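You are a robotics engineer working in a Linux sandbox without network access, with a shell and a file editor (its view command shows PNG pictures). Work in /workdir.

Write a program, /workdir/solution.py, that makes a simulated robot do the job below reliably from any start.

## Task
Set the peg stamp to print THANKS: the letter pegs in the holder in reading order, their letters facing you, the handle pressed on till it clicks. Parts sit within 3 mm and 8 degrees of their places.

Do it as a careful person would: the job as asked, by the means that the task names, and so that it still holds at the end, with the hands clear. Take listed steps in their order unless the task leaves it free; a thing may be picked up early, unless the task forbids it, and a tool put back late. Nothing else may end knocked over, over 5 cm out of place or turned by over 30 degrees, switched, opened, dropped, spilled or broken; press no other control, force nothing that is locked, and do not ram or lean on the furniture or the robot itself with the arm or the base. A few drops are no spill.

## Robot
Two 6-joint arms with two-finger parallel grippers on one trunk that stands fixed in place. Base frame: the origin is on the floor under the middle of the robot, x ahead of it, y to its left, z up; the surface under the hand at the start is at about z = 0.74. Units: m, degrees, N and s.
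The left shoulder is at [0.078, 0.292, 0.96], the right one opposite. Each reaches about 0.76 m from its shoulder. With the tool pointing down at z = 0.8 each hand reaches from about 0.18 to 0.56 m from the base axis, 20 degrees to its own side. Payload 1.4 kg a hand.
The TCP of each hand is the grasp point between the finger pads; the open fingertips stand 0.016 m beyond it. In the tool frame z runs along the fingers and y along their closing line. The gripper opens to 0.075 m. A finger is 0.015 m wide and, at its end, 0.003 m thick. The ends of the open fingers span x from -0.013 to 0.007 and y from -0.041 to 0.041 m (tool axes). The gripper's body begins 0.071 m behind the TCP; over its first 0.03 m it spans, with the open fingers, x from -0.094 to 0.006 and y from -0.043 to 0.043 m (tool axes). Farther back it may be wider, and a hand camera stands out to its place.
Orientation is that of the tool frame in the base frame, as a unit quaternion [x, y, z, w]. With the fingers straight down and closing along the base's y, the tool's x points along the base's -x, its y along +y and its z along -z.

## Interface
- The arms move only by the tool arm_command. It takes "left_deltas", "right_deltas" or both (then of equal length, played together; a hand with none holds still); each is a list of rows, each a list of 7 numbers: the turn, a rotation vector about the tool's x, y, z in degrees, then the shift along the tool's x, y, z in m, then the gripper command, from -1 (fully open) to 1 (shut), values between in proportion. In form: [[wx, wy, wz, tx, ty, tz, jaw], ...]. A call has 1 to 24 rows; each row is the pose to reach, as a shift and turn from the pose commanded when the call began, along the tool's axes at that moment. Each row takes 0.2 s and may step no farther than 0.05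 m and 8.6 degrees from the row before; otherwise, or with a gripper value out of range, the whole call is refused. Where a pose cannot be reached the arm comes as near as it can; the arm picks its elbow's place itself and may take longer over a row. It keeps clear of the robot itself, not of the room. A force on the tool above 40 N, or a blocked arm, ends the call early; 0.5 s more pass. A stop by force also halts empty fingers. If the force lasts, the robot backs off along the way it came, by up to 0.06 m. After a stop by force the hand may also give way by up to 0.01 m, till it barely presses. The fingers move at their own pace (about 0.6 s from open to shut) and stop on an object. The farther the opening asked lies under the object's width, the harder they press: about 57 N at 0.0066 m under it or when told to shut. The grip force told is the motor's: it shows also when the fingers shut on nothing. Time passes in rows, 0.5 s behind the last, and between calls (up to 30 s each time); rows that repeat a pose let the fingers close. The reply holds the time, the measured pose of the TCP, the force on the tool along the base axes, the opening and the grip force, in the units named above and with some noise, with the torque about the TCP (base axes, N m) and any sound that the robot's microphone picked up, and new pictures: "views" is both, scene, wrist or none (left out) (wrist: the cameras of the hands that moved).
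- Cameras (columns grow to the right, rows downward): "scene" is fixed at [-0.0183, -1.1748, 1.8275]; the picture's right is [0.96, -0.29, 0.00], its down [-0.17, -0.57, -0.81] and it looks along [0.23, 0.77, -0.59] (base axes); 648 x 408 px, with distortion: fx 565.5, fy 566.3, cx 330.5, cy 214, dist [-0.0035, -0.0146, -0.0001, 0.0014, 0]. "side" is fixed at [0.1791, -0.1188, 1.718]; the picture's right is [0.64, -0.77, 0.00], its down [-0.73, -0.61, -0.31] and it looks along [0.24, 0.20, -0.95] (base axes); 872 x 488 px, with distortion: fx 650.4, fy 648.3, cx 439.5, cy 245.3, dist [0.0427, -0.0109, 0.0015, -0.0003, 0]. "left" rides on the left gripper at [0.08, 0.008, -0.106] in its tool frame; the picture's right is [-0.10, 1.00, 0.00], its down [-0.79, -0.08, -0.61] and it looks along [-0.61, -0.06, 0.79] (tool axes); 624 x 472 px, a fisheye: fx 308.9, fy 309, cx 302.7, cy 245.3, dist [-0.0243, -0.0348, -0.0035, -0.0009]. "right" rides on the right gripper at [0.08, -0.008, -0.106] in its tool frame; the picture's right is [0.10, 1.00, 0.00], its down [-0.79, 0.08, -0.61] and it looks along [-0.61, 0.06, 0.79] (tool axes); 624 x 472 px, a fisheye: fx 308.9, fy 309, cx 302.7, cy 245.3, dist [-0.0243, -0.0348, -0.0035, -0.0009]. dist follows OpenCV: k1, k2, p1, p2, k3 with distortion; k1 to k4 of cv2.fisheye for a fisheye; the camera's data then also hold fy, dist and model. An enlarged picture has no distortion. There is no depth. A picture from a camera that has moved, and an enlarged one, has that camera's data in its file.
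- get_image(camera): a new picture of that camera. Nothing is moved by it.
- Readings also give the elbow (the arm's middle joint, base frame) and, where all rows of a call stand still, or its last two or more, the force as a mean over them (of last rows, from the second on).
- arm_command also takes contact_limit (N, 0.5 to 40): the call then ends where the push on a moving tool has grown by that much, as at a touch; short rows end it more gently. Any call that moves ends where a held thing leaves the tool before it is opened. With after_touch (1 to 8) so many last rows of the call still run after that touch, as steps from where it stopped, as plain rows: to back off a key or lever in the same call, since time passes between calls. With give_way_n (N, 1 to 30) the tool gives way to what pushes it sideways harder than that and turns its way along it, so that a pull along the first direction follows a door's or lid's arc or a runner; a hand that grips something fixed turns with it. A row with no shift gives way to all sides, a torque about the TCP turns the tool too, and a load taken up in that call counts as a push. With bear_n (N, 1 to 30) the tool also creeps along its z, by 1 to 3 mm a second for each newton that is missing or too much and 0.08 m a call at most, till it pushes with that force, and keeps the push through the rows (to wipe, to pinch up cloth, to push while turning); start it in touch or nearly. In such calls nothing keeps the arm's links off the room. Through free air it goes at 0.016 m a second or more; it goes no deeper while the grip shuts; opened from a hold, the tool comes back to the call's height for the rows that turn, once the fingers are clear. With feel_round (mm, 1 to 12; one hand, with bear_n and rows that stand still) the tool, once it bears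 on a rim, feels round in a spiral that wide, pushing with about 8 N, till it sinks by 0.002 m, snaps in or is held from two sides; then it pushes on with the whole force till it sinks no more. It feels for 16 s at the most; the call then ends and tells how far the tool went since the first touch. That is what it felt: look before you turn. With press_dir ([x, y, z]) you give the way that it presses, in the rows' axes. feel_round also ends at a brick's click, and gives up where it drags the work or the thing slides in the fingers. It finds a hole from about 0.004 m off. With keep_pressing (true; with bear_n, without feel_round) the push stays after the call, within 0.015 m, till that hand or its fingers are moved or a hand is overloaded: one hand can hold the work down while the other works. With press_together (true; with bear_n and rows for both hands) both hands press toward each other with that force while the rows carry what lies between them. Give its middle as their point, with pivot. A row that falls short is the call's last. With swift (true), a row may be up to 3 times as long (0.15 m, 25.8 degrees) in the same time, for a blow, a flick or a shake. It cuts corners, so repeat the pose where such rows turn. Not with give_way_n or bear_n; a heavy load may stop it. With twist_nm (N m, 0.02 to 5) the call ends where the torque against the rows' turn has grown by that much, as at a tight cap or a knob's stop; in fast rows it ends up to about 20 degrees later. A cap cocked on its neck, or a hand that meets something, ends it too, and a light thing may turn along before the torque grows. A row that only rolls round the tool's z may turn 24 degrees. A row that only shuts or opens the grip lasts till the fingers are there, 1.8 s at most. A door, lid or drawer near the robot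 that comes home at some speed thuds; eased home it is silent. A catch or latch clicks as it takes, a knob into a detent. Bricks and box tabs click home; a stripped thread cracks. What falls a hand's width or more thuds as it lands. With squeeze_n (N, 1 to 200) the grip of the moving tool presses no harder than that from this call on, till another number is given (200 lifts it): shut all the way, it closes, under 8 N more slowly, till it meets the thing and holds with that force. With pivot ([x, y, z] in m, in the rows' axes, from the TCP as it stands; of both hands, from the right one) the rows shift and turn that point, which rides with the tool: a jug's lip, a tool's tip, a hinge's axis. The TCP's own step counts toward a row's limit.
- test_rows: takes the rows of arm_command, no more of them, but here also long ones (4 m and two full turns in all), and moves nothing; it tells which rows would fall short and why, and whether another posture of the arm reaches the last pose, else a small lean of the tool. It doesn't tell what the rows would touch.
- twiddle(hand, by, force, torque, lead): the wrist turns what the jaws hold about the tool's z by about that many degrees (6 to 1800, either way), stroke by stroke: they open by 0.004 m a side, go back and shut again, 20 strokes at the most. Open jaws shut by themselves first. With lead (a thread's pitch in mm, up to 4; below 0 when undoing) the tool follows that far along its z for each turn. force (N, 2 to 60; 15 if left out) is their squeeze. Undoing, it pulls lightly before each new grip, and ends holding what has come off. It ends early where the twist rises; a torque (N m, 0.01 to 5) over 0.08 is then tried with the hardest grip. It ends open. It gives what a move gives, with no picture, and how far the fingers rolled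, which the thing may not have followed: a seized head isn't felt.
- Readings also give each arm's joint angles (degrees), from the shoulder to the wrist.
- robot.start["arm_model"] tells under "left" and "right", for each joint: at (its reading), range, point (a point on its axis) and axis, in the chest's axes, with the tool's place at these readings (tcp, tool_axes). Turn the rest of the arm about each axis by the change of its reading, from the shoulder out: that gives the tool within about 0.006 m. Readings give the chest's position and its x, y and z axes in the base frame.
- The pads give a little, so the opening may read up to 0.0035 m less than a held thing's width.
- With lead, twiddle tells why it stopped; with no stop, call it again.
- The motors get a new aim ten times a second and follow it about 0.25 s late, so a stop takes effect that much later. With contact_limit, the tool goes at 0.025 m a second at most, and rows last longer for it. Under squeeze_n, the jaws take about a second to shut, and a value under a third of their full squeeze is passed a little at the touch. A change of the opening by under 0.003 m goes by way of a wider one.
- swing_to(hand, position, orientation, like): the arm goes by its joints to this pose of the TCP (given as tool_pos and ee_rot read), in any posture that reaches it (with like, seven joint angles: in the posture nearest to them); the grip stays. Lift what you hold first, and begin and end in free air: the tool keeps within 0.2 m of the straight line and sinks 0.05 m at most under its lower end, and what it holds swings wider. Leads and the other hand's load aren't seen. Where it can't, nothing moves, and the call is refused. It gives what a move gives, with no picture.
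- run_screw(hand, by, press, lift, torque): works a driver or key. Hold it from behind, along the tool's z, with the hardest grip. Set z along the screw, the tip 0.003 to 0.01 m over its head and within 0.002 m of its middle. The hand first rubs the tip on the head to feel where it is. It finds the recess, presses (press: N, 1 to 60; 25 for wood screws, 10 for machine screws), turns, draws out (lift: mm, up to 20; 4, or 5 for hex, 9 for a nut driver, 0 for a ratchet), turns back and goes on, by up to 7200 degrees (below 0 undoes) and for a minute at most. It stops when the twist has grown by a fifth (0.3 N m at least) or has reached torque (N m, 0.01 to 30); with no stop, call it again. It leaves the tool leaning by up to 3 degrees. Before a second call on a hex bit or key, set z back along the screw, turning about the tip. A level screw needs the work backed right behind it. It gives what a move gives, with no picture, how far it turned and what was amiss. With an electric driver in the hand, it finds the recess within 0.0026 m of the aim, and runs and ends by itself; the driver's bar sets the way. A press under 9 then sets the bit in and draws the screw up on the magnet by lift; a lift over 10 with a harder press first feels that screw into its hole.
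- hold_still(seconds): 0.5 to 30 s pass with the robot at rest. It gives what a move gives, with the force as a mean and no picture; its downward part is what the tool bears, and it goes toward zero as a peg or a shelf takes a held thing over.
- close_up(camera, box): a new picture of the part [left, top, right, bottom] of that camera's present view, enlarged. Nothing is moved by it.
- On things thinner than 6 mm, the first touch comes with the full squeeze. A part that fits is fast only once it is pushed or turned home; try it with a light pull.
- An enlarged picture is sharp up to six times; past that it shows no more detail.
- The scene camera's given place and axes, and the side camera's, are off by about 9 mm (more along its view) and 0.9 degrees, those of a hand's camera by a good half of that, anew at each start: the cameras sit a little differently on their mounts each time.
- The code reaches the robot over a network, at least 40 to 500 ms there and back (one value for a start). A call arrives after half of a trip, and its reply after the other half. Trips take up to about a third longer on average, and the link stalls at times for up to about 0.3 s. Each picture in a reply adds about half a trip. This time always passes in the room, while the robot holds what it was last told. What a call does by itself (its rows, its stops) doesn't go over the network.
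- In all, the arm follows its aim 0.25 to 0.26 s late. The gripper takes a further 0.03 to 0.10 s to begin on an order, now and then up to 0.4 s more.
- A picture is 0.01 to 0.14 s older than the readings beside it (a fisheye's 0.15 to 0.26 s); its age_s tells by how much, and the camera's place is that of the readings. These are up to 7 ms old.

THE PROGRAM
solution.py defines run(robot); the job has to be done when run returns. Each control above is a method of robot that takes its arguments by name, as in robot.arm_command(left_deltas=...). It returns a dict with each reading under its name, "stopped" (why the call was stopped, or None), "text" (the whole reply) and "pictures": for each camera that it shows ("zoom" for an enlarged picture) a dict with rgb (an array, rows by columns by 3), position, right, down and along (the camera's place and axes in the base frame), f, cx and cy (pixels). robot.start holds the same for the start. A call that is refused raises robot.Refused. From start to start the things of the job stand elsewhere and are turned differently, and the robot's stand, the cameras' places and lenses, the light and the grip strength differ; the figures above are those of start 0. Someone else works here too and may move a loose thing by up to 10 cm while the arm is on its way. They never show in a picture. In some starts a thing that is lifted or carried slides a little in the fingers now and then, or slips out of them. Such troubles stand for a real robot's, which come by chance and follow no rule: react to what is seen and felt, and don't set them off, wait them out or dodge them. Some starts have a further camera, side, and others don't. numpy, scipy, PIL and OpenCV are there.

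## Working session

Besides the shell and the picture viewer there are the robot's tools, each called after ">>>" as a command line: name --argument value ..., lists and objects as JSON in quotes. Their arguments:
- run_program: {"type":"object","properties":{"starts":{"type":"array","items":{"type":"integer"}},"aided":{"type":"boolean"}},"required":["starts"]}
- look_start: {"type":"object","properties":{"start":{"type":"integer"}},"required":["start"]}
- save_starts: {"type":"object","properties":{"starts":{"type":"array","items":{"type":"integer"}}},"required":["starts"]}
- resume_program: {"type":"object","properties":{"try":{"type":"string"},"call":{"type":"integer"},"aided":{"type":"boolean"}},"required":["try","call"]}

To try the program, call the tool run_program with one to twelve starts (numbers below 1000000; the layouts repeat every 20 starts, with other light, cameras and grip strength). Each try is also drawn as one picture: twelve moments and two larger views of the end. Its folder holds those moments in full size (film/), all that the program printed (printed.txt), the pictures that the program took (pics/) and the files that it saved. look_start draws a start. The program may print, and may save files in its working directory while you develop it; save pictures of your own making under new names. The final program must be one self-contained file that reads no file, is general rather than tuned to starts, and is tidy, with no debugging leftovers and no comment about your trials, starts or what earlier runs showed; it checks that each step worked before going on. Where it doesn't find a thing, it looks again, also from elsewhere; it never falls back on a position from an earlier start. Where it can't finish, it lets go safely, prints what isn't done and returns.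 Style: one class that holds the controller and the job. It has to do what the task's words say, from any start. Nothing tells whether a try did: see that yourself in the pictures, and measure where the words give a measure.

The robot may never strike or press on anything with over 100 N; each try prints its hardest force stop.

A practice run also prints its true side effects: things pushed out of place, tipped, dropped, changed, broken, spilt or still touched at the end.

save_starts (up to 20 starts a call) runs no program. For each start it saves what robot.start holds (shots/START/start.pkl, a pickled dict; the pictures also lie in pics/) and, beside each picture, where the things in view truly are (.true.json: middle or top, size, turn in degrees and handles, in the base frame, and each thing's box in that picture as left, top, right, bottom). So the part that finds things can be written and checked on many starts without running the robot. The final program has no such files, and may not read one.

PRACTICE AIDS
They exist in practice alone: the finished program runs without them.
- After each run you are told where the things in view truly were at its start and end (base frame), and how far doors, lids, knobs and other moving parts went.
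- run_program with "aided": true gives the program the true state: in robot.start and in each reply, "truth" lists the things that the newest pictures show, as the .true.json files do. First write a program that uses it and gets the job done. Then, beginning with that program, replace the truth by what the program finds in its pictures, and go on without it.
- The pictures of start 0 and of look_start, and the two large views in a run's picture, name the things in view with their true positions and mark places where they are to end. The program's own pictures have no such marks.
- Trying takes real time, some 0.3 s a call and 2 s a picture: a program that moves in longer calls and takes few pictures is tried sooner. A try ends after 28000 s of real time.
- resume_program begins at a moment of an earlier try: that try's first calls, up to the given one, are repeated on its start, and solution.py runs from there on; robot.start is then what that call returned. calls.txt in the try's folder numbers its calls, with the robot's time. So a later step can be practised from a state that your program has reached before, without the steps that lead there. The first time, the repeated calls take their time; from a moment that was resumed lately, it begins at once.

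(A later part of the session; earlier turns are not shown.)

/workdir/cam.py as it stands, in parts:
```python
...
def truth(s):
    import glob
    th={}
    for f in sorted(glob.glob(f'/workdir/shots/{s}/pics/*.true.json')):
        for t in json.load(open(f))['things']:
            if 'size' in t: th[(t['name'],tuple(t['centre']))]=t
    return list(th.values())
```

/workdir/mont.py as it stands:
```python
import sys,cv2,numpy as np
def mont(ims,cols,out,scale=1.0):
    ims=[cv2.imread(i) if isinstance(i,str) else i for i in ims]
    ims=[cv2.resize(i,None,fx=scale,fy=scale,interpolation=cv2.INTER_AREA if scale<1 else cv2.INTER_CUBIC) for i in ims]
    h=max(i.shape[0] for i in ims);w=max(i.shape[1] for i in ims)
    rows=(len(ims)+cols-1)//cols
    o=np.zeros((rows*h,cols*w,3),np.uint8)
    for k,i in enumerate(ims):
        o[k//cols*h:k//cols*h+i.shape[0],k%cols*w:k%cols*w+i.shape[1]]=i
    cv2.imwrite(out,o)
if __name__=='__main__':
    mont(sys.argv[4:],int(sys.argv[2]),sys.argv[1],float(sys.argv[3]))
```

```bash
cd /workdir; head -c 3400 runs/008_start5/printed.txt
```

```text
arrive [ 0.34 -0.3   0.06  0.7   0.   -2.3 ] [2.5, -2.3, 0.2] 3.4
wait [ 0.   -0.08  0.    0.2  -0.3  -2.2 ] [-2.5, -0.6, -0.6] 4.7
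wait [ 0.   -0.08  0.    0.1  -0.3  -2.2 ] [-2.5, 0.7, -0.8] 5.9
wait [ 0.   -0.08  0.    0.1  -0.3  -2.2 ] [-2.1, 1.4, -0.2] 7.2
[0, 1, 0] [ 0.   -0.08  0.   -0.2   0.2  -2.3 ] [-1.2, 0.0, 0.4] 8.1
[0, 1, 0] [ 0.11  0.04  0.02 -0.6   1.4  -2.3 ] [0.0, -0.2, 1.1] 9.1
[0, 1, 0] [ 0.    0.04  0.   -0.7   1.7  -2.2 ] [0.4, 0.1, 0.6] 10.1
[0, -1, 0] [-0.02  0.04  0.11 -0.3   1.5  -2.1 ] [-1.3, 0.4, -0.2] 11.0
[0, -1, 0] [-0.02  0.04  0.11 -0.5   0.2  -2.1 ] [-0.2, 0.3, 0.1] 12.0
[0, -1, 0] [ 0.05  0.04  0.36  0.1   0.9  -1.8 ] [-0.1, 0.9, 0.5] 13.0
[0, -1, 0] [-0.04 -0.08  0.23 -0.1  -0.3  -1.3 ] [-2.3, 1.1, -0.4] 13.9
[0, -1, 0] [-0.04  0.04  0.23 -0.1  -0.9  -1.6 ] [-2.1, 1.3, 0.4] 14.9
[1, 0, 0] [-0.04  0.04  0.23  0.   -0.6  -1.8 ] [-1.6, 1.6, -0.7] 16.1
[1, 0, 0] [-0.04  0.04  0.23  0.8  -0.3  -1.3 ] [-2.0, 1.7, 0.8] 17.1
[-1, 0, 0] [-0.04  0.04  0.23 -0.2  -0.2  -1.3 ] [-1.6, 0.8, -0.5] 18.1
[-1, 0, 0] [-0.04  0.04  0.23 -1.2  -0.1  -1.4 ] [-1.4, 1.5, 0.6] 19.0
[-1, 0, 0] [-0.04 -0.19  0.23 -0.5  -0.8   0.8 ] [0.6, -0.1, 0.5] 20.0
[-1, 0, 0] [-0.04 -0.19  0.23 -1.5  -0.7   0.8 ] [1.8, -0.4, 0.3] 21.0
[0, 0, -5] [ 0.05 -0.08  0.36 -0.8  -1.   -1.5 ] [0.3, 0.8, 0.9] 21.9
[0, 0, -5] [ 0.07  0.04  0.25 -0.6  -1.   -2.8 ] [-0.7, 1.5, -0.2] 22.9
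[0, 0, -5] [ 0.19  0.15  0.27 -1.6   0.7  -3.8 ] [0.6, 0.7, 1.3] 23.9
[0, 0, 5] [-0.04 -0.3   0.23  0.2  -0.5   0.8 ] [-1.3, 0.9, -0.4] 24.9
new [-0.13 -0.19  0.09  0.44  3.21  0.08] [1.2, -1.4, 1.1] 25.8
 corr [-0.25  0.04  0.07  0.54 -1.49  2.78] [1.7, -1.5, -0.3] 26.8
 corr [-0.11 -0.19 -0.02  0.94 -1.59  2.08] [-1.6, 0.3, 0.0] 27.8
 corr [ 0.13  0.15 -0.09 -2.36  0.01 -2.32] [-0.7, 0.0, -0.8] 28.7
 corr [ 0.09  0.15  0.13 -0.66  0.61 -0.62] [2.0, -0.7, -0.7] 29.7
 corr [-0.02 -0.08  0.11  0.54 -0.39  0.68] [1.7, -0.4, -0.1] 30.7
new [ 0.09  0.17  0.13 -0.19  0.85 -2.25] [-2.1, 1.5, -1.3] 31.6
 corr [ 0.23  0.39  0.04 -1.29  0.35 -1.65] [-0.4, 0.9, 1.4] 32.6
 corr [-0.36 -0.3   0.05  1.71 -0.55  1.65] [-1.7, 0.7, 0.4] 33.6
 corr [-0.09 -0.19 -0.13 -0.29 -0.05  1.25] [-1.3, 1.6, 0.0] 34.6
 corr [-0.09 -0.08 -0.13 -0.19  0.25  1.15] [0.1, 0.2, -0.2] 35.5
 corr [-0.11 -0.19 -0.02  0.11  0.25  1.05] [0.1, 0.4, 0.1] 36.5
arrive [-0.35 -0.07 -0.1  -1.   -3.    1.2 ] [-4.6, 3.1, 0.9] 39.1
wait [-0.35 -0.07  0.16 -0.8  -2.4   1.  ] [-0.2, 0.6, -0.9] 40.3
wait [-0.35 -0.07  0.16 -0.8  -2.4   1.  ] [1.0, 0.3, -1.4] 41.6
wait [-0.35 -0.07  0.16 -0.8  -2.4   1.  ] [0.6, 0.6, -0.5] 42.9
[0, 1, 0] [-0.35 -0.07  0.16 -0.8  -1.3   0.9 ] [0.0, -0.7, -0.1] 43.8
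[0, 1, 0] [-0.35 -0.07 -0.1  -1.4  -1.3   0.9 ] [0.2, 0.0, -1.3] 44.8
[0, 1, 0] [-0.45 -0.13 -0.1  -0.9  -0.5   1.2 ] [-2.5, 1.5, -0.4] 45.8
[0, -1, 0] [-0.45 -0.13 -0.   -0.7  -1.4   1.3 ] [-2.4, 1.7, -0.7] 46.7
[0, -1, 0] [-0.45 -0.13  0.16 -0.2  -1.4   0.9 ] [-0.1, 0.4, -0.7] 47.7
[0, -1, 0] [-0.45 -0.13  0.16 -0.1  -2.1   0.9 ] [-1.3, 1.6, 0.1] 48.7
[0, -1, 0] [-0.31  0.08  0.16 -0.4  -1.3   0.4 ] [-0.7, 0.6, 0.4] 49.6
[0, -1, 0] [-0.21  0.14  0.16 -1.   -1.3   0.2 ] [-0.9, 1.6, -0.5] 50.6
[1, 0, 0] [-0.31  0.08  0.16 -0.3  -1.6   0.9 ] [-1.6, 1.5, -0.9] 51.6
[1, 0, 0] [-0.21  0.14  0.16 -0.2  -1.1   0.3 ] [-1.0, 0.4, 0.1] 52.5
[-1, 0, 0] [-0.21  0.14  0.16 -1.   -1.1   0.2 ] [-0.4, 0.0, 0.2] 53.5
[-1, 0, 0] [-0.21  0.14  0.1
```

```bash
cd /workdir; ls; cat src/kin0.py
```

```text
bundle.py
cam.py
col.py
e1.py
e2.py
e3.py
kin.py
models.py
mont.py
pics
pnp0.py
runs
shots
solution.py
src
start0
t1.py
t2.py
t3.py
t4.py
t5.py
v
import numpy as np, cv2, pickle, time
from scipy.spatial.transform import Rotation as Rot
SIDE={'left':1.0,'right':-1.0}
Q_LOW=np.radians([-148,-88,2,-88,2,-118]);Q_HIGH=np.radians([173,118,175,88,178,118])
def rot(axis,a):
    a=np.asarray(a,float);i,j=(axis+1)%3,(axis+2)%3
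    T=np.zeros(a.shape+(4,4));T[...,axis,axis]=T[...,3,3]=1
    T[...,i,i]=T[...,j,j]=np.cos(a);T[...,j,i]=np.sin(a);T[...,i,j]=-np.sin(a)
    return T
def shift(x,y=None,z=None):
    v=np.asarray(x,float) if y is None else np.stack(np.broadcast_arrays(x,y,z),-1).astype(float)
    T=np.broadcast_to(np.eye(4),v.shape[:-1]+(4,4)).copy();T[...,:3,3]=v
    return T
def inv(T):
    o=np.zeros_like(T);R=np.swapaxes(T[...,:3,:3],-1,-2);o[...,:3,:3]=R;o[...,3,3]=1
    o[...,:3,3]=-(R@T[...,:3,3:])[...,0];return o
DOWN=np.diag([-1.,1,-1,1])
def frames(h,q):
    s=SIDE[h];q=np.asarray(q,float)
    a=shift(.06,.3*s,.96)@rot(2,-s*q[...,0])
    b=a@shift(.02,0,0)@rot(1,q[...,1])
    c=b@shift(0,0,.264)@rot(1,q[...,2]-np.pi/2)
    d=c@shift(.245,0,.06)@rot(1,q[...,3]-np.pi/2)
    e=d@shift(0,0,-.074)@rot(0,s*(q[...,4]-np.pi/2))
    f=e@rot(2,s*q[...,5])
    return a,b,c,d,e,f,f@shift(-.044,0,-.1663)@DOWN
def fk(h,q): return frames(h,q)[-1]
def ik(h,T):
    s=SIDE[h];F=T@inv(shift(-.044,0,-.1663)@DOWN)
    w=F[...,:3,3]-[.06,.3*s,.96];yaw=np.arctan2(w[...,1],w[...,0])
    R=(rot(2,-yaw)@F)[...,:3,:3]
    pitch=np.arctan2(R[...,0,2],R[...,2,2]);side=-np.arcsin(np.clip(R[...,1,2],-1,1));roll=np.arctan2(R[...,1,0],R[...,1,1])
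    x=np.hypot(w[...,0],w[...,1])-.02+.074*np.sin(pitch);z=w[...,2]+.074*np.cos(pitch)
    l1,l2,off=.264,np.hypot(.245,.06),np.arctan2(.06,.245)
    c=(x*x+z*z-l1*l1-l2*l2)/(2*l1*l2);b=np.arccos(np.clip(c,-1,1))
    q2=np.arctan2(x,z)-np.arctan2(l2*np.sin(b),l1+l2*np.cos(b));q3=b+off
    q=np.stack([-s*yaw,q2,q3,pitch-q2-q3+np.pi,s*side+np.pi/2,s*roll],-1)
    m=np.minimum(np.minimum(q-Q_LOW,Q_HIGH-q).min(-1),np.where(c<1,b,-1)-np.radians(10))
    return q,m
def pose(p,R):
    T=np.eye(4);T[:3,:3]=R;T[:3,3]=p;return T
def tool(r,h): return pose(r[h+'_tool_pos'],Rot.from_quat(r[h+'_ee_rot']).as_matrix())
def joints(r,h): return np.radians(np.array(r[h+'_joint angles'])[[0,1,3,4,5,6]])
def campose(c):
    R=np.array([c['right'],c['down'],c['along']]).T;u,_,v=np.linalg.svd(R);return pose(c['position'],u@v)
def proj(c,P):
    x,y,z=np.moveaxis(np.asarray(P,float),-1,0);fy=c.get('fy',c['f']);d=c.get('dist')
    if c.get('model')=='fisheye':
        r=np.hypot(x,y)+1e-12;th=np.arctan2(r,z)
        td=th*(1+d[0]*th**2+d[1]*th**4+d[2]*th**6+d[3]*th**8);a=x/r*td;b=y/r*td
    else: a=x/z;b=y/z
    return np.stack([c['cx']+c['f']*a,c['cy']+fy*b],-1)
def app(T,P): return np.asarray(P,float)@np.swapaxes(T[...,:3,:3],-1,-2)+T[...,None,:3,3] if np.ndim(P)>1 else (T[...,:3,:3]@np.asarray(P,float))+T[...,:3,3]
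def aim(p,yaw=0,pitch=0,roll=0):
    return shift(p)@rot(2,np.radians(yaw))@rot(1,-np.radians(pitch))@rot(2,np.radians(roll))@DOWN
class Dev:
    def __init__(s,robot):
        s.r=robot;s.log=[('start',{},robot.start)];s.last=robot.start
        s.cmd={h:tool(robot.start,h) for h in SIDE};s.jaw={h:-1. for h in SIDE}
        s.lens={h:robot.start['pictures'][h] for h in SIDE}
        s.mount={h:inv(tool(robot.start,h))@campose(s.lens[h]) for h in SIDE}
    def call(s,n,**k):
        r=getattr(s.r,n)(**k);s.log.append((n,k,r))
        if 'left_tool_pos' in r: s.last=r
        if r.get('stopped'): print('STOP',r['stopped'])
        return r
    def rows(s,h,Ts,jaw=None,**k):
        if jaw is not None:s.jaw[h]=jaw
        for i in range(0,len(Ts),18):
            D=inv(s.cmd[h])@np.array(Ts[i:i+18])
            rows=np.c_[Rot.from_matrix(D[:,:3,:3]).as_rotvec(degrees=True),D[:,:3,3],np.full(len(D),s.jaw[h])]
            r=s.call('arm_command',**{h+'_deltas':rows.tolist()},**k);s.cmd[h]=np.array(Ts[i:i+18])[-1]
        return r
    def move(s,h,T,line=False,hold=2,step=.04,**k):
        t=np.linspace(0,1,300)
        if line:
            A=s.cmd[h];w=Rot.from_matrix(A[:3,:3].T@T[:3,:3]).as_rotvec();P=shift(A[:3,3]+t[:,None]*(T[:3,3]-A[:3,3]));P[:,:3,:3]=A[:3,:3]@Rot.from_rotvec(t[:,None]*w).as_matrix()
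        else:
            a,b=ik(h,s.cmd[h])[0],ik(h,T)[0];P=fk(h,a+t[:,None]*(b-a))
        D=inv(P[:-1])@P[1:];c=np.r_[0,np.cumsum(np.maximum(np.linalg.norm(D[:,:3,3],axis=1)/step,Rot.from_matrix(D[:,:3,:3]).magnitude()/np.radians(7.5)))]
        n=max(1,int(np.ceil(c[-1])));i=np.minimum(np.searchsorted(c,np.linspace(0,c[-1],n+1)[1:]-1e-9),299);i[-1]=299
        return s.rows(h,list(P[i])+[T]*hold,**k)
    def zoom(s,h,P):
        uv=proj(s.lens[h],app(inv(tool(s.last,h)@s.mount[h]),P));a=uv.min(0);b=uv.max(0)
        box=[int(np.clip(a[0],0,600)),int(np.clip(a[1],0,450)),int(np.clip(b[0],20,624)),int(np.clip(b[1],20,472))]
        return s.call('close_up',camera=h,box=box)
    def save(s): pickle.dump(s.log,open('log.pkl','wb'))
def corners(c,half): return np.array(c)+np.array([[i,j,k] for i in(-1,1) for j in(-1,1) for k in(-1,1)])*half
```

```bash
cd /workdir; cat src/vis0.py; cat models.py; cat cam.py
```

```text
from scipy.spatial import ConvexHull
from scipy.special import expit
MM=1e-3
def unit(v): return v/(np.linalg.norm(v,axis=-1,keepdims=True)+1e-12)
def screw(x):
    x=np.asarray(x,float);T=shift(x[...,3:]);T[...,:3,:3]=Rot.from_rotvec(x[...,:3].reshape(-1,3)).as_matrix().reshape(x.shape[:-1]+(3,3));return T
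def unscrew(T): return np.concatenate([Rot.from_matrix(T[...,:3,:3].reshape(-1,3,3)).as_rotvec().reshape(T.shape[:-2]+(3,)),T[...,:3,3]],-1)
def block(xs,ys,zs): return np.array([[x,y,z] for x in xs for y in ys for z in zs],float)
def turned(x,y,profile,n=16):
    a=np.arange(n)*2*np.pi/n
    return np.array([[x+r*np.cos(t),y+r*np.sin(t),z] for z,r in profile for t in a])
def inside(planes,P,grow=0.):
    return ((P@planes[...,:3].transpose(0,2,1)+planes[:,None,:,3]).max(-1)<grow).any(0)
def pad(planes):
    k=max(map(len,planes));return np.array([np.r_[p,np.repeat(p[-1:],k-len(p),0)] for p in planes])
def make_shape(pieces,marks=(),step=2.5,counts=None):
    """pieces: (corners in mm, edge radius); marks: (polyline in mm, face normal)"""
    planes=[];rows=[];cnt=[]
    for V,r in pieces:
        H=ConvexHull(V);E=H.equations;planes.append(E[np.unique(E.round(5),axis=0,return_index=True)[1]]*[1,1,1,MM])
        for i,(tri,nb) in enumerate(zip(H.simplices,H.neighbors)):
            for k in range(3):
                n1,n2=E[i,:3],E[nb[k],:3]
                if nb[k]>i and n1@n2<.99999:
                    a,b=V[np.delete(tri,k)];n=max(1,round(np.linalg.norm(b-a)/step))
                    rows+=[np.r_[(a+(b-a)*(j+.5)/n)*MM,unit(b-a),n1,n2,r*MM,np.linalg.norm(b-a)/n/step] for j in range(n)]
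    planes=pad(planes);rows=np.array(rows)
    rows=rows[~inside(planes,rows[:,:3]+.1*MM*(rows[:,6:9]-.3*rows[:,9:12]))&~inside(planes,rows[:,:3]+.1*MM*(rows[:,9:12]-.3*rows[:,6:9]))]
    for line,n1 in marks:
        for a,b in zip(line[:-1],line[1:]):
            n=max(1,round(np.linalg.norm(b-a)/step));rows=np.r_[rows,[np.r_[(a+(b-a)*(j+.5)/n)*MM,unit(b-a),n1,n1,0,np.linalg.norm(b-a)/n/step] for j in range(n)]]
    return dict(planes=planes,edges=rows,corners=[V*MM for V,_ in pieces])
def moved(planes,T):
    return planes@inv(T)
def blocked(planes,P,eye,far=1.,grow=0.):
    """Whether the way from eye to P (continued to far times its length) meets a piece."""
    h=(planes[...,:3]@eye+planes[...,3]-grow)[:,None];d=(P-eye)@planes[...,:3].transpose(0,2,1)
    t=-h/np.where(np.abs(d)<1e-12,1e-12,d);back=d<=-1e-12
    a=np.where(back,t,0).max(-1);b=np.where(back,far,t).min(-1)
    return (a<np.minimum(b,far)).any(0)
def seen_edges(shape,T,hide=None,grow=1.5*MM):
    """T: shape in camera frame. Returns points, tangents, outward, rim flag, weight"""
    eye=inv(T)[:3,3];E=shape['edges'];v=unit(eye-E[:,:3])
    f1,f2=(E[:,6:9]*v).sum(1),(E[:,9:12]*v).sum(1);c=(E[:,6:9]*E[:,9:12]).sum(1)
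    rim=f1*f2<0;keep=rim|((np.minimum(f1,f2)>.15)&((c<.5)|(c>.99999)))
    E,v,c,rim=E[keep],v[keep],c[keep],rim[keep];mid=E[:,6:9]+E[:,9:12];out=unit(np.cross(E[:,3:6],v));out*=np.where((out*mid).sum(1)<0,-1,1)[:,None]
    P=E[:,:3]+E[:,12:13]*(np.where(rim[:,None],out,unit(mid))-mid/(1+c[:,None]))
    keep=~blocked(shape['planes'],E[:,:3]+.1*MM*unit(mid),eye)
    if hide is not None: keep&=~blocked(hide,app(T,P),np.zeros(3),grow=grow)
    outer=rim&~blocked(shape['planes'],E[:,:3]+1.*MM*out,eye,far=9.)
    return P[keep],E[keep,3:6],out[keep],outer[keep],E[keep,13]
def sample(im,uv):
    m=uv.reshape(-1,uv.shape[-2],2).astype(np.float32)
    return cv2.remap(im,m[...,0],m[...,1],cv2.INTER_LINEAR,borderMode=cv2.BORDER_REPLICATE).reshape(uv.shape[:-1]+im.shape[2:])
def framed(c,uv,m=2):
    h,w=c['rgb'].shape[:2];return (uv[...,0]>m)&(uv[...,0]<w-1-m)&(uv[...,1]>m)&(uv[...,1]<h-1-m)
COLOURS=dict(T=(27,13,.24,.72,-1.6,1),H=(-80,10,.33,3,-1.8,1),A=(-137,22,.28,3,-1.8,1),N=(130,22,.25,3,-1.8,1),K=(-46,12,.45,3,-1.1,1),S=(62,13,.33,3,-1.5,1),
  knob=(18,16,.6,3,-3,0),wood=(-54,13,.2,.65,-1.2,1),brown=(-35,17,.22,.9,-2.2,-.4),holder=(55,40,.08,.42,-3,-.55),dark=(0,999,-1,.3,-4,-.85),table=(0,999,-1,.12,-.8,1))
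def chroma(c):
    if 'hue' not in c:
        l=np.log((cv2.GaussianBlur(c['rgb'].astype(np.float32),(0,0),.7)+6)/(np.float32(c['white'])+6));u=l[...,0]-l[...,1];v=l[...,2]-l[...,1]
        c['hue'],c['sat'],c['light']=np.degrees(np.arctan2(v,u)),np.hypot(u,v),l.max(-1)
        c['img']=np.sqrt(cv2.GaussianBlur(c['rgb'].astype(np.float32),(0,0),.6)/np.float32(c['white'])+.03)
    return c['hue'],c['sat'],c['light']
def likeness(c,names):
    if ('like',names) not in c:
        hue,sat,light=chroma(c);p=0
        for n in names.split():
            h,tol,s0,s1,l0,l1=COLOURS[n]
            p=np.maximum(p,expit((tol-np.abs((hue-h+180)%360-180))/2.5)*expit((sat-s0)/.025)*expit((s1-sat)/.03)*expit((light-l0)/.08)*expit((l1-light)/.08))
        c['like',names]=p.astype(np.float32)
    return c['like',names]
def match(c,shape,T,colour,reach,hide=None,inner=True):
    """For each visible edge point the offset along its normal to the picture's edge."""
    P,t,out,outer,w=seen_edges(shape,T,hide)
    if not inner: P,t,out,w,outer=P[outer],t[outer],out[outer],w[outer],outer[outer]
    if len(P)<6:return None
    X=app(T,P);uv=proj(c,X);tan=unit(proj(c,app(T,P+1e-4*t))-uv);n=tan[:,::-1]*[1,-1]
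    n*=np.where(((proj(c,app(T,P+1e-4*out))-uv)*n).sum(1)<0,-1,1)[:,None]
    k=framed(c,uv,4)&(X[:,2]>.02);P,X,uv,tan,n,outer,w=P[k],X[k],uv[k],tan[k],n[k],outer[k],w[k]
    if len(P)<6:return None
    R=int(np.ceil(reach))+4;s=np.arange(-R,R+1.);line=uv[:,None]+s[:,None]*n[:,None]
    like=sample(likeness(c,colour),line);prof=sum(sample(c['img'],line+j*tan[:,None]) for j in(-1.2,0,1.2))/3
    g=np.linalg.norm(prof[:,2:]-prof[:,:-2],axis=-1)[:,1:-1]
    fall=(like[:,:-6]+like[:,1:-5]-like[:,5:-1]-like[:,6:])/2
    peak=(g[:,1:-1]>=g[:,:-2])&(g[:,1:-1]>g[:,2:]);G=g[:,1:-1];s=s[3:-3]
    q=np.minimum(G/.12,1+G)*peak*np.where(outer[:,None],(.2 if inner else .03)+np.clip(fall,0,1),.5)
    j=(q*np.exp(-.5*(s/(.6*reach))**2)).argmax(1);i=np.arange(len(j))
    a,b,e=g[i,j],g[i,j+1],g[i,j+2];off=s[j]+np.clip(.5*(a-e)/np.minimum(a-2*b+e,-1e-9),-.5,.5)
    return dict(P=P,uv=uv,n=n,off=off,q=np.minimum(q[i,j],1),w=w,outer=outer)
def slopes(c,T,P,n):
    """d(pixel along n)/d(screw of the shape in its own frame)"""
    X=app(T,P);u=proj(c,X);g=np.stack([((proj(c,X+1e-6*T[:3,k])-u)*n).sum(1)/1e-6 for k in range(3)],1)
    return np.c_[np.cross(P,g),g]
def fit_edges(c,shape,T,colour,prior,reaches=(8,5,3,2,2),hide=None,T0=None):
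    """prior: 6x6 information about T0 (shape frame)."""
    T0=T if T0 is None else T0;scale=c['f']/np.linalg.norm(T[:3,3])
    for reach in reaches:
        px=max(2.,reach*MM*scale);m=match(c,shape,T,colour,px,hide,inner=reach<1.6)
        if m is None:return None
        J=slopes(c,T,m['P'],m['n']);x=np.zeros(6);x0=unscrew(inv(T0)@T);sig=max(.5,.12*MM*scale)
        for it in range(6):
            r=m['off']-J@x;k=max(sig,px*.5*.6**it);w=m['q']*m['w']/(1+(r/k)**2)**2/max(sig,.2*px)**2*.25
            H=J.T@(J*w[:,None]);x=np.linalg.solve(H+prior,J.T@(w*m['off'])-prior@x0)
        T=T@screw(x)
    r=m['off']-J@x;good=(np.abs(r)<2*sig)&(m['q']>.15);o=m['outer']
    return dict(T=T,info=H,score=(good*m['w']*o).sum()/max((m['w']*o).sum(),1e-9),count=(good*m['w']).sum(),m=m,r=r,good=good,scale=scale)
def slide(c,shape,T,colour,reach,hide=None):
    """Turn the view so that the outline lies best on the colour; reach in radians."""
    P,t,out,outer,w=seen_edges(shape,T,hide);P,out,w=P[outer],out[outer],w[outer]
    if len(P)<6:return T
    like=likeness(c,colour);mid=unit(app(T,P).mean(0));a=unit(np.cross(mid,[0,1,0]));b=np.cross(mid,a);dist=np.linalg.norm(app(T,P).mean(0))
    k=np.linspace(0,len(P)-1,min(len(P),120)).astype(int);P,out,w=P[k],out[k],w[k]
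    for r,d in((reach,max(2.5*MM,reach*dist/8)),(reach/6,1.5*MM)):
        g=np.linspace(-r,r,21);W=(g[:,None,None]*a+g[None,:,None]*b).reshape(-1,3);Ts=screw(np.c_[W,0*W])@T
        ui,uo=proj(c,app(Ts,P-d*out)),proj(c,app(Ts,P+d*out))
        sc=((sample(like,ui)-sample(like,uo))*framed(c,ui)*w).sum(1)/w.sum()-.05*(W**2).sum(1)/reach**2;T=Ts[sc.argmax()]
    return T
def rect(a,b,axis,at):
    p=np.array([[a[0],b[0]],[a[1],b[0]],[a[1],b[1]],[a[0],b[1]],[a[0],b[0]]],float);return np.insert(p,axis,at,axis=1)
def ring(x,y,z,r):
    a=np.linspace(0,2*np.pi,17);return np.c_[x+r*np.cos(a),y+r*np.sin(a),z+0*a]
def sigmas(turn,way): return np.diag(1/np.r_[np.radians(np.ones(3)*turn),np.ones(3)*way*MM]**2)
def draw(im,c,shape,T,col=(255,0,255),hide=None,k=1):
    P=seen_edges(shape,T,hide)[0]
    for u in proj(c,app(T,P)):
        if np.abs(u).max()<5000:cv2.circle(im,tuple((((u+.5)*k-.5)*16).astype(int)),12,col,-1,cv2.LINE_AA,4)
exec(open('src/kin0.py').read());exec(open('src/vis0.py').read())
HP=dict(w=13.3,wr=13.3,L=79.,top=28.,cw=19.,cl=84.8,wall=5.3,ch=16.3,sy=44.9,base=3.7,tw=12.,tl=106.8,th=3.9,ly=25.2,lz0=17.5,lz1=26.2,r=1.1,r2=1.,z0=0.,e=60.,zb=8.)
def holder(p=HP,step=2.5):
    g=lambda k:p[k];r=g('r2');z0=g('z0')
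    P=[(block([-g('wr'),g('wr')],[-g('e')-1,g('e')+1],[g('zb'),g('top')]),g('r')),(block([-g('cw'),g('cw')],[-g('cl'),g('cl')],[z0,g('base')]),r)]
    for s in(-1,1):
        P.append((block([-g('w'),g('w')],[s*g('e'),s*g('L')],[8,g('top')]),g('r')))
        P.append((block([-g('cw'),g('cw')],[s*(g('cl')-g('wall')),s*g('cl')],[z0,g('ch')]),r));P.append((block([-g('tw'),g('tw')],[s*(g('cl')-1),s*g('tl')],[z0,g('th')]),r))
        for t in(-1,1):P.append((block([t*(g('cw')-g('wall')),t*g('cw')],[s*g('sy'),s*g('cl')],[z0,g('ch')]),r))
    M=[(rect([-g('ly'),g('ly')],[g('lz0'),g('lz1')],0,-g('wr')-.2),[-1,0,0])]
    return make_shape(P,M,step)
RACK=make_shape([(block([-80,80],[-28,28],[0,20]),.8)],step=4)
REST=make_shape([(block([-88,88],[-22,22],[0,18]),.8)],step=4)
PP=dict(w=8.,top=21.,sh=-17.,fw=5.5,r=.6)
def peg(p=PP,step=1.5):
    w=p['w'];return make_shape([(block([-w,w],[-w,w],[p['sh'],p['top']]),p['r'])],step=step)
FV=np.array([[7,0,16],[-5,0,16],[7,1.6,16],[-5,1.6,16],[7,6,-12],[-30,6,-12],[7,0,-12],[-30,0,-12]],float)
def fingers(open_,mount):
    P=[FV,np.array([[7,0,-12],[-30,0,-12],[7,6,-12],[-30,6,-12],[7,28,-55],[-72,28,-55],[7,0,-55],[-72,0,-55]],float)]
    pcs=[((V+[0,open_*500,0])*[1,s,1],0) for V in P for s in(-1,1)]+[(block([-96,8],[-68,68],[-95,-55]),0)]
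    return moved(pad([ConvexHull(V*MM).equations for V,_ in pcs]),inv(mount))
def white(c,C,hc):
    g=np.mgrid[-.15:.15:25j,-.2:.25:25j].reshape(2,-1).T;uv=proj(c,app(inv(C),np.c_[g+hc[:2],np.full(len(g),.74)]));uv=uv[framed(c,uv)].astype(int)
    px=c['rgb'][uv[:,1],uv[:,0]].astype(float);return np.median(px[px.sum(1)>=np.median(px.sum(1))],0)
def bare(c): return {k:v for k,v in c.items() if isinstance(k,str) and k not in('hue','sat','light','img')}
HP.update({'w': 13.4, 'wr': 13.3, 'cw': 18.95, 'cl': 84.55, 'wall': 5.0, 'ch': 16.2, 'sy': 45, 'base': 3.75, 'tw': 11.95, 'tl': 106.5, 'th': 3.8, 'ly': 25.1, 'lz0': 17.5, 'lz1': 26.1, 'r': 1.2, 'r2': 0.5, 'z0': 0.4, 'e': 60.0, 'zb': 7.6})
FP=dict(b0=-3.,b1=-7.,b2=-30.,b3=-52.,f0=1.,f1=2.2,f2=6.,f3=16.,g0=1.,g1=2.2,g2=6.,g3=14.,i0=0.,i1=0.,i2=0.,i3=1.,x0=6.)
def fshape(p,op,step=1.5):
    Z=[16,13.5,-12,-35];sec=[np.array([[p['x0'] if k==0 else 7,p[f'i{k}'],Z[k]],[p['x0'] if k==0 else 7,p[f'f{k}'],Z[k]],[p[f'b{k}'],p[f'i{k}'],Z[k]],[p[f'b{k}'],p[f'g{k}'],Z[k]]]) for k in range(4)]
    S=make_shape([((np.r_[sec[k],sec[k+1]]+[0,op*500,0])*[1,s,1],0) for k in range(3) for s in(-1,1)],step=step)
    E=S['edges'];S['edges']=E[(E[:,2]>-.0345)]
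    return S
FP.update({'b0': -3, 'b1': -7.35, 'b2': -25.9, 'b3': -51.7, 'f0': 2.55, 'f1': 3, 'f2': 7.55, 'f3': 17.2,'i3': 2.6, 'x0': 6.7})
AP=dict(L=79.,w=11.,lw=11.,li=62.,lo=78.,lh=22.,bt=32.,r=1.,pr=2.5,pt=.8,pz=-6.,k0=10.,k1=8.5,z1=47.,k2=14.5,z2=60.,k3=15.,z3=68.,k4=12.,z4=73.5,k5=5.,top=76.,z0=0.,py=70.)
def handle(p=AP,step=2.5):
    g=lambda k:p[k];r=g('r')
    P=[(block([-g('L'),g('L')],[-g('w'),g('w')],[g('lh'),g('bt')]),r)]
    for s in(-1,1):
        P.append((block([s*g('li'),s*g('lo')],[-g('lw'),g('lw')],[g('z0'),g('lh')+1]),r))
    P+=[(turned(0,0,[(g('bt')-1,g('k0')),(g('z1'),g('k1'))]),0),(turned(0,0,[(g('z1'),g('k1')),(g('z2'),g('k2')),(g('z3'),g('k3')),(g('z4'),g('k4')),(g('top'),g('k5'))]),0)]
    return make_shape(P,step=step)
import numpy as np,cv2,json,pickle
def project(c,P):
    P=np.atleast_2d(np.asarray(P,float))-np.asarray(c['position'])
    x=P@np.asarray(c['right']);y=P@np.asarray(c['down']);z=P@np.asarray(c['along'])
    fy=c.get('fy',c['f']);d=c.get('dist')
    if c.get('model')=='fisheye':
        r=np.hypot(x,y)+1e-12;th=np.arctan2(r,z)
        td=th*(1+d[0]*th**2+d[1]*th**4+d[2]*th**6+d[3]*th**8)
        a=x/r*td;b=y/r*td
    else:
        a=x/z;b=y/z
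        if d is not None:
            r2=a*a+b*b;k=1+d[0]*r2+d[1]*r2**2+d[4]*r2**3
            a,b=a*k+2*d[2]*a*b+d[3]*(r2+2*a*a),b*k+d[2]*(r2+2*b*b)+2*d[3]*a*b
    return np.stack([c['cx']+c['f']*a,c['cy']+fy*b],-1)
def ortho(c,x0,x1,y0,y1,z,res):
    xs=np.arange(x1,x0,-res);ys=np.arange(y1,y0,-res)
    X,Y=np.meshgrid(xs,ys,indexing='ij')
    uv=project(c,np.stack([X.ravel(),Y.ravel(),np.full(X.size,z)],-1)).reshape(*X.shape,2).astype(np.float32)
    return cv2.remap(c['rgb'],uv[...,0],uv[...,1],cv2.INTER_CUBIC)
def start(s): return pickle.load(open(f'/workdir/shots/{s}/start.pkl','rb'))
def truth(s):
    import glob
    th={}
    for f in sorted(glob.glob(f'/workdir/shots/{s}/pics/*.true.json')):
        for t in json.load(open(f))['things']:
            if 'size' in t: th[(t['name'],tuple(t['centre']))]=t
    return list(th.values())
```

```bash
cd /workdir; cat t3.py; cat t4.py | head -80; ls runs runs/007_start9 runs/007_start9/pics | head -80; python -c "
from cam import *
for t in truth(2): print(t)
"
```

```text
exec(open('models.py').read())
from scipy.optimize import least_squares
np.set_printoptions(precision=2,suppress=True,linewidth=200)
out=pickle.load(open('v/fits.pkl','rb'))
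def load(h,q):
    F=frames(h,q);ax=[F[0][...,:3,2]*-SIDE[h],F[1][...,:3,1],F[2][...,:3,1],F[3][...,:3,1],F[4][...,:3,0]*SIDE[h],F[5][...,:3,2]*SIDE[h]]
    ms=[(1,1.4,[0,0,.13]),(2,1.,[.12,0,.05]),(3,.45,[0,0,-.05]),(4,.35,[0,0,0]),(5,.6,[0,0,-.08])]
    return np.stack([sum((np.cross(app(F[k],c)-F[j][...,:3,3],[0,0,-9.81*m])*ax[j]).sum(-1) for k,m,c in ms if k>=j) for j in range(6)],-1)
for s in (5,9,17):
  for h in SIDE:
    O=[o for k,o in out.items() if k[0]==s and o['h']==h and o['score']>.7]
    Tt=np.array([tool(o['r'],h) for o in O]);q=ik(h,Tt)[0];M=np.mean([inv(tool(o['r'],h))@campose(o['z']) for o in O],0);M[:3,:3]=Rot.from_matrix(M[:3,:3]).as_matrix()
    q=ik(h,np.array([campose(o['z']) for o in O])@inv(M))[0]
    G=load(h,q);Tm=np.array([o['T'] for o in O]);dirn=np.sign(q-np.array([o['qprev'] for o in O]))
    for mode in range(4):
        def res(x):
            qq=q+x[:6]+(mode>=1)*G*x[12:18]+(mode==2)*dirn*x[21:27]+(mode==3)*((q-q.mean(0))*x[21:27]+np.tanh(G/.1)*x[27:33])
            C=fk(h,qq)@M@screw(x[6:12]);Hh=shift(O[0]['hc']+[x[18],x[19],0])@rot(2,x[20])
            e=unscrew(inv(Tm)@inv(C)@Hh)
            return np.r_[(e*[300,150,300,1e3,1e3,1e3]).ravel(),x[:6]*3,x[6:9]*100,x[9:12]*100,x[12:18]*10,x[18:20]*1e3,x[20]*100,x[21:]*10]
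        r=least_squares(res,np.zeros(33),loss='soft_l1');e=r.fun[:6*len(O)].reshape(-1,6)/[300,150,300,1e3,1e3,1e3];x=r.x
        print(s,h,mode,'rms',np.degrees(e[:,:3].std(0)),e[:,3:].std(0)*1e3,'off',np.degrees(x[:6]),'mount',np.degrees(x[6:9]),x[9:12]*1e3,'k',np.degrees(x[12:18]),'x',np.degrees(x[21:]) if mode>1 else '')
exec(open('models.py').read())
from scipy.spatial import cKDTree
from mont import mont
np.set_printoptions(precision=2,suppress=True,linewidth=200)
L=pickle.load(open('runs/007_start9/log.pkl','rb'));obs=[]
for i in (19,21,23,25,27):
    z=dict(L[i][2]['pictures']['zoom']);z['white']=[205,192,168];r=L[i-1][2];obs.append((z,r['left_gripper_width']))
M0=inv(tool(r,'left'))@campose(z);M=M0@screw(np.r_[np.radians([-.19,.51,.29]),.0042,-.0022,-.0007]);T=inv(M);Tp=T.copy();p=dict(FP);keys=[k for k in p if k not in('i0','i1','i2')];P0=dict(p)
pr=sigmas(.15,3)
for it in range(12):
    A=np.zeros((6+len(keys),)*2);A[:6,:6]=pr;A[6:,6:]=np.eye(len(keys))/1.**2;b=np.zeros(len(A));b[:6]=-pr@unscrew(inv(Tp)@T);b[6:]=[P0[k]-p[k] for k in keys];res=[]
    for z,op in obs:
        S=fshape(p,op);px=max(2.5,14*.7**it);m=match(z,S,T,'dark',px,inner=False);K=[]
        for k in keys:
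            P=seen_edges(fshape({**p,k:p[k]+.01},op),T)[0];d,i=cKDTree(P).query(m['P']);K.append(((proj(z,app(T,P[i]))-m['uv'])*m['n']).sum(1)/.01*(d<5e-5))
        J=np.c_[slopes(z,T,m['P'],m['n']),np.array(K).T];w=m['q']*m['w']/(1+(m['off']/(px/2))**2)**2
        A+=J.T@(J*w[:,None]);b+=J.T@(w*m['off']);res.append(np.median(np.abs(m['off'])))
    d=np.linalg.solve(A,b);T=T@screw(d[:6])
    for k,x in zip(keys,d[6:]):p[k]+=x
print(np.array(res),{k:round(float(v),2) for k,v in p.items()});e=unscrew(inv(M0)@inv(T));print(np.degrees(e[:3]),e[3:]*1e3)
ims=[]
for z,op in (obs[0],obs[3]):
    im=cv2.resize(z['rgb'][200:,:,::-1],None,fx=1.4,fy=1.4);draw(im,{**z,'cy':z['cy']-200},fshape(p,op),T,k=1.4,col=(0,255,0));ims.append(im)
mont(ims,2,'v/a.png')
runs:
002_start5
003_start5
004_start5
005_start5
006_start17
006_start5
006_start9
007_start9
008_start5

runs/007_start9:
calls.txt
film
film.png
log.pkl
pics
printed.txt
solution.py

runs/007_start9/pics:
000_left.json
000_left.png
000_right.json
000_right.png
000_scene.json
000_scene.png
000_side.json
000_side.png
005_zoom.json
005_zoom.png
006_zoom.json
006_zoom.png
008_zoom.json
008_zoom.png
009_zoom.json
009_zoom.png
012_zoom.json
012_zoom.png
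013_zoom.json
013_zoom.png
017_zoom.json
017_zoom.png
018_zoom.json
018_zoom.png
022_left.json
022_left.png
023_zoom.json
023_zoom.png
024_left.json
024_left.png
025_zoom.json
025_zoom.png
026_left.json
026_left.png
028_zoom.json
028_zoom.png
029_left.json
029_left.png
030_zoom.json
030_zoom.png
031_left.json
031_left.png
033_zoom.json
033_zoom.png
034_left.json
034_left.png
035_zoom.json
035_zoom.png
037_right.json
037_right.png
039_zoom.json
039_zoom.png
040_right.json
040_right.png
041_zoom.json
041_zoom.png
042_right.json
042_right.png
044_zoom.json
{'name': 'letter peg', 'centre': [0.402, 0.178, 0.761], 'size': [0.016, 0.016, 0.042], 'yaw': 75.0, 'tilt': 0, 'foot_top_z': [0.74, 0.782]}
{'name': 'letter peg', 'centre': [0.552, -0.339, 0.761], 'size': [0.016, 0.016, 0.042], 'yaw': -154.0, 'tilt': 0, 'foot_top_z': [0.74, 0.782], 'box': [604, 258, 617, 270]}
{'name': 'letter peg', 'centre': [0.466, -0.324, 0.748], 'size': [0.016, 0.016, 0.042], 'yaw': 58.0, 'tilt': 90, 'foot_top_z': [0.74, 0.756], 'box': [578, 288, 592, 310]}
{'name': 'letter peg', 'centre': [0.266, -0.13, 0.761], 'size': [0.016, 0.016, 0.042], 'yaw': 157.0, 'tilt': 0, 'foot_top_z': [0.74, 0.782], 'box': [448, 334, 460, 348]}
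{'name': 'letter peg', 'centre': [0.325, -0.003, 0.761], 'size': [0.016, 0.016, 0.042], 'yaw': 128.0, 'tilt': 0, 'foot_top_z': [0.74, 0.782], 'box': [407, 279, 417, 292]}
{'name': 'letter peg', 'centre': [0.336, -0.108, 0.761], 'size': [0.016, 0.016, 0.042], 'yaw': 127.0, 'tilt': 0, 'foot_top_z': [0.74, 0.782], 'box': [456, 299, 465, 311]}
{'name': 'stamp handle', 'centre': [0.557, 0.07, 0.753], 'size': [0.158, 0.03, 0.087], 'yaw': 51.0, 'tilt': 86, 'foot_top_z': [0.735, 0.771], 'box': [427, 164, 454, 217]}
{'name': 'letter rack', 'centre': [0.425, 0.1, 0.75], 'size': [0.056, 0.16, 0.02], 'yaw': -90.0, 'tilt': 0, 'foot_top_z': [0.74, 0.76], 'box': [361, 194, 422, 263]}
{'name': 'peg holder', 'centre': [0.425, -0.085, 0.758], 'size': [0.158, 0.027, 0.02], 'yaw': -90.0, 'tilt': 0, 'foot_top_z': [0.748, 0.768], 'box': [434, 239, 492, 278]}
{'name': 'letter rack', 'centre': [0.496, -0.265, 0.75], 'size': [0.056, 0.16, 0.02], 'yaw': -78.0, 'tilt': 0, 'foot_top_z': [0.74, 0.76], 'box': [560, 237, 587, 315]}
{'name': 'handle rest', 'centre': [0.525, -0.085, 0.749], 'size': [0.176, 0.044, 0.018], 'yaw': -90.0, 'tilt': 0, 'foot_top_z': [0.74, 0.758], 'box': [450, 195, 525, 241]}
```

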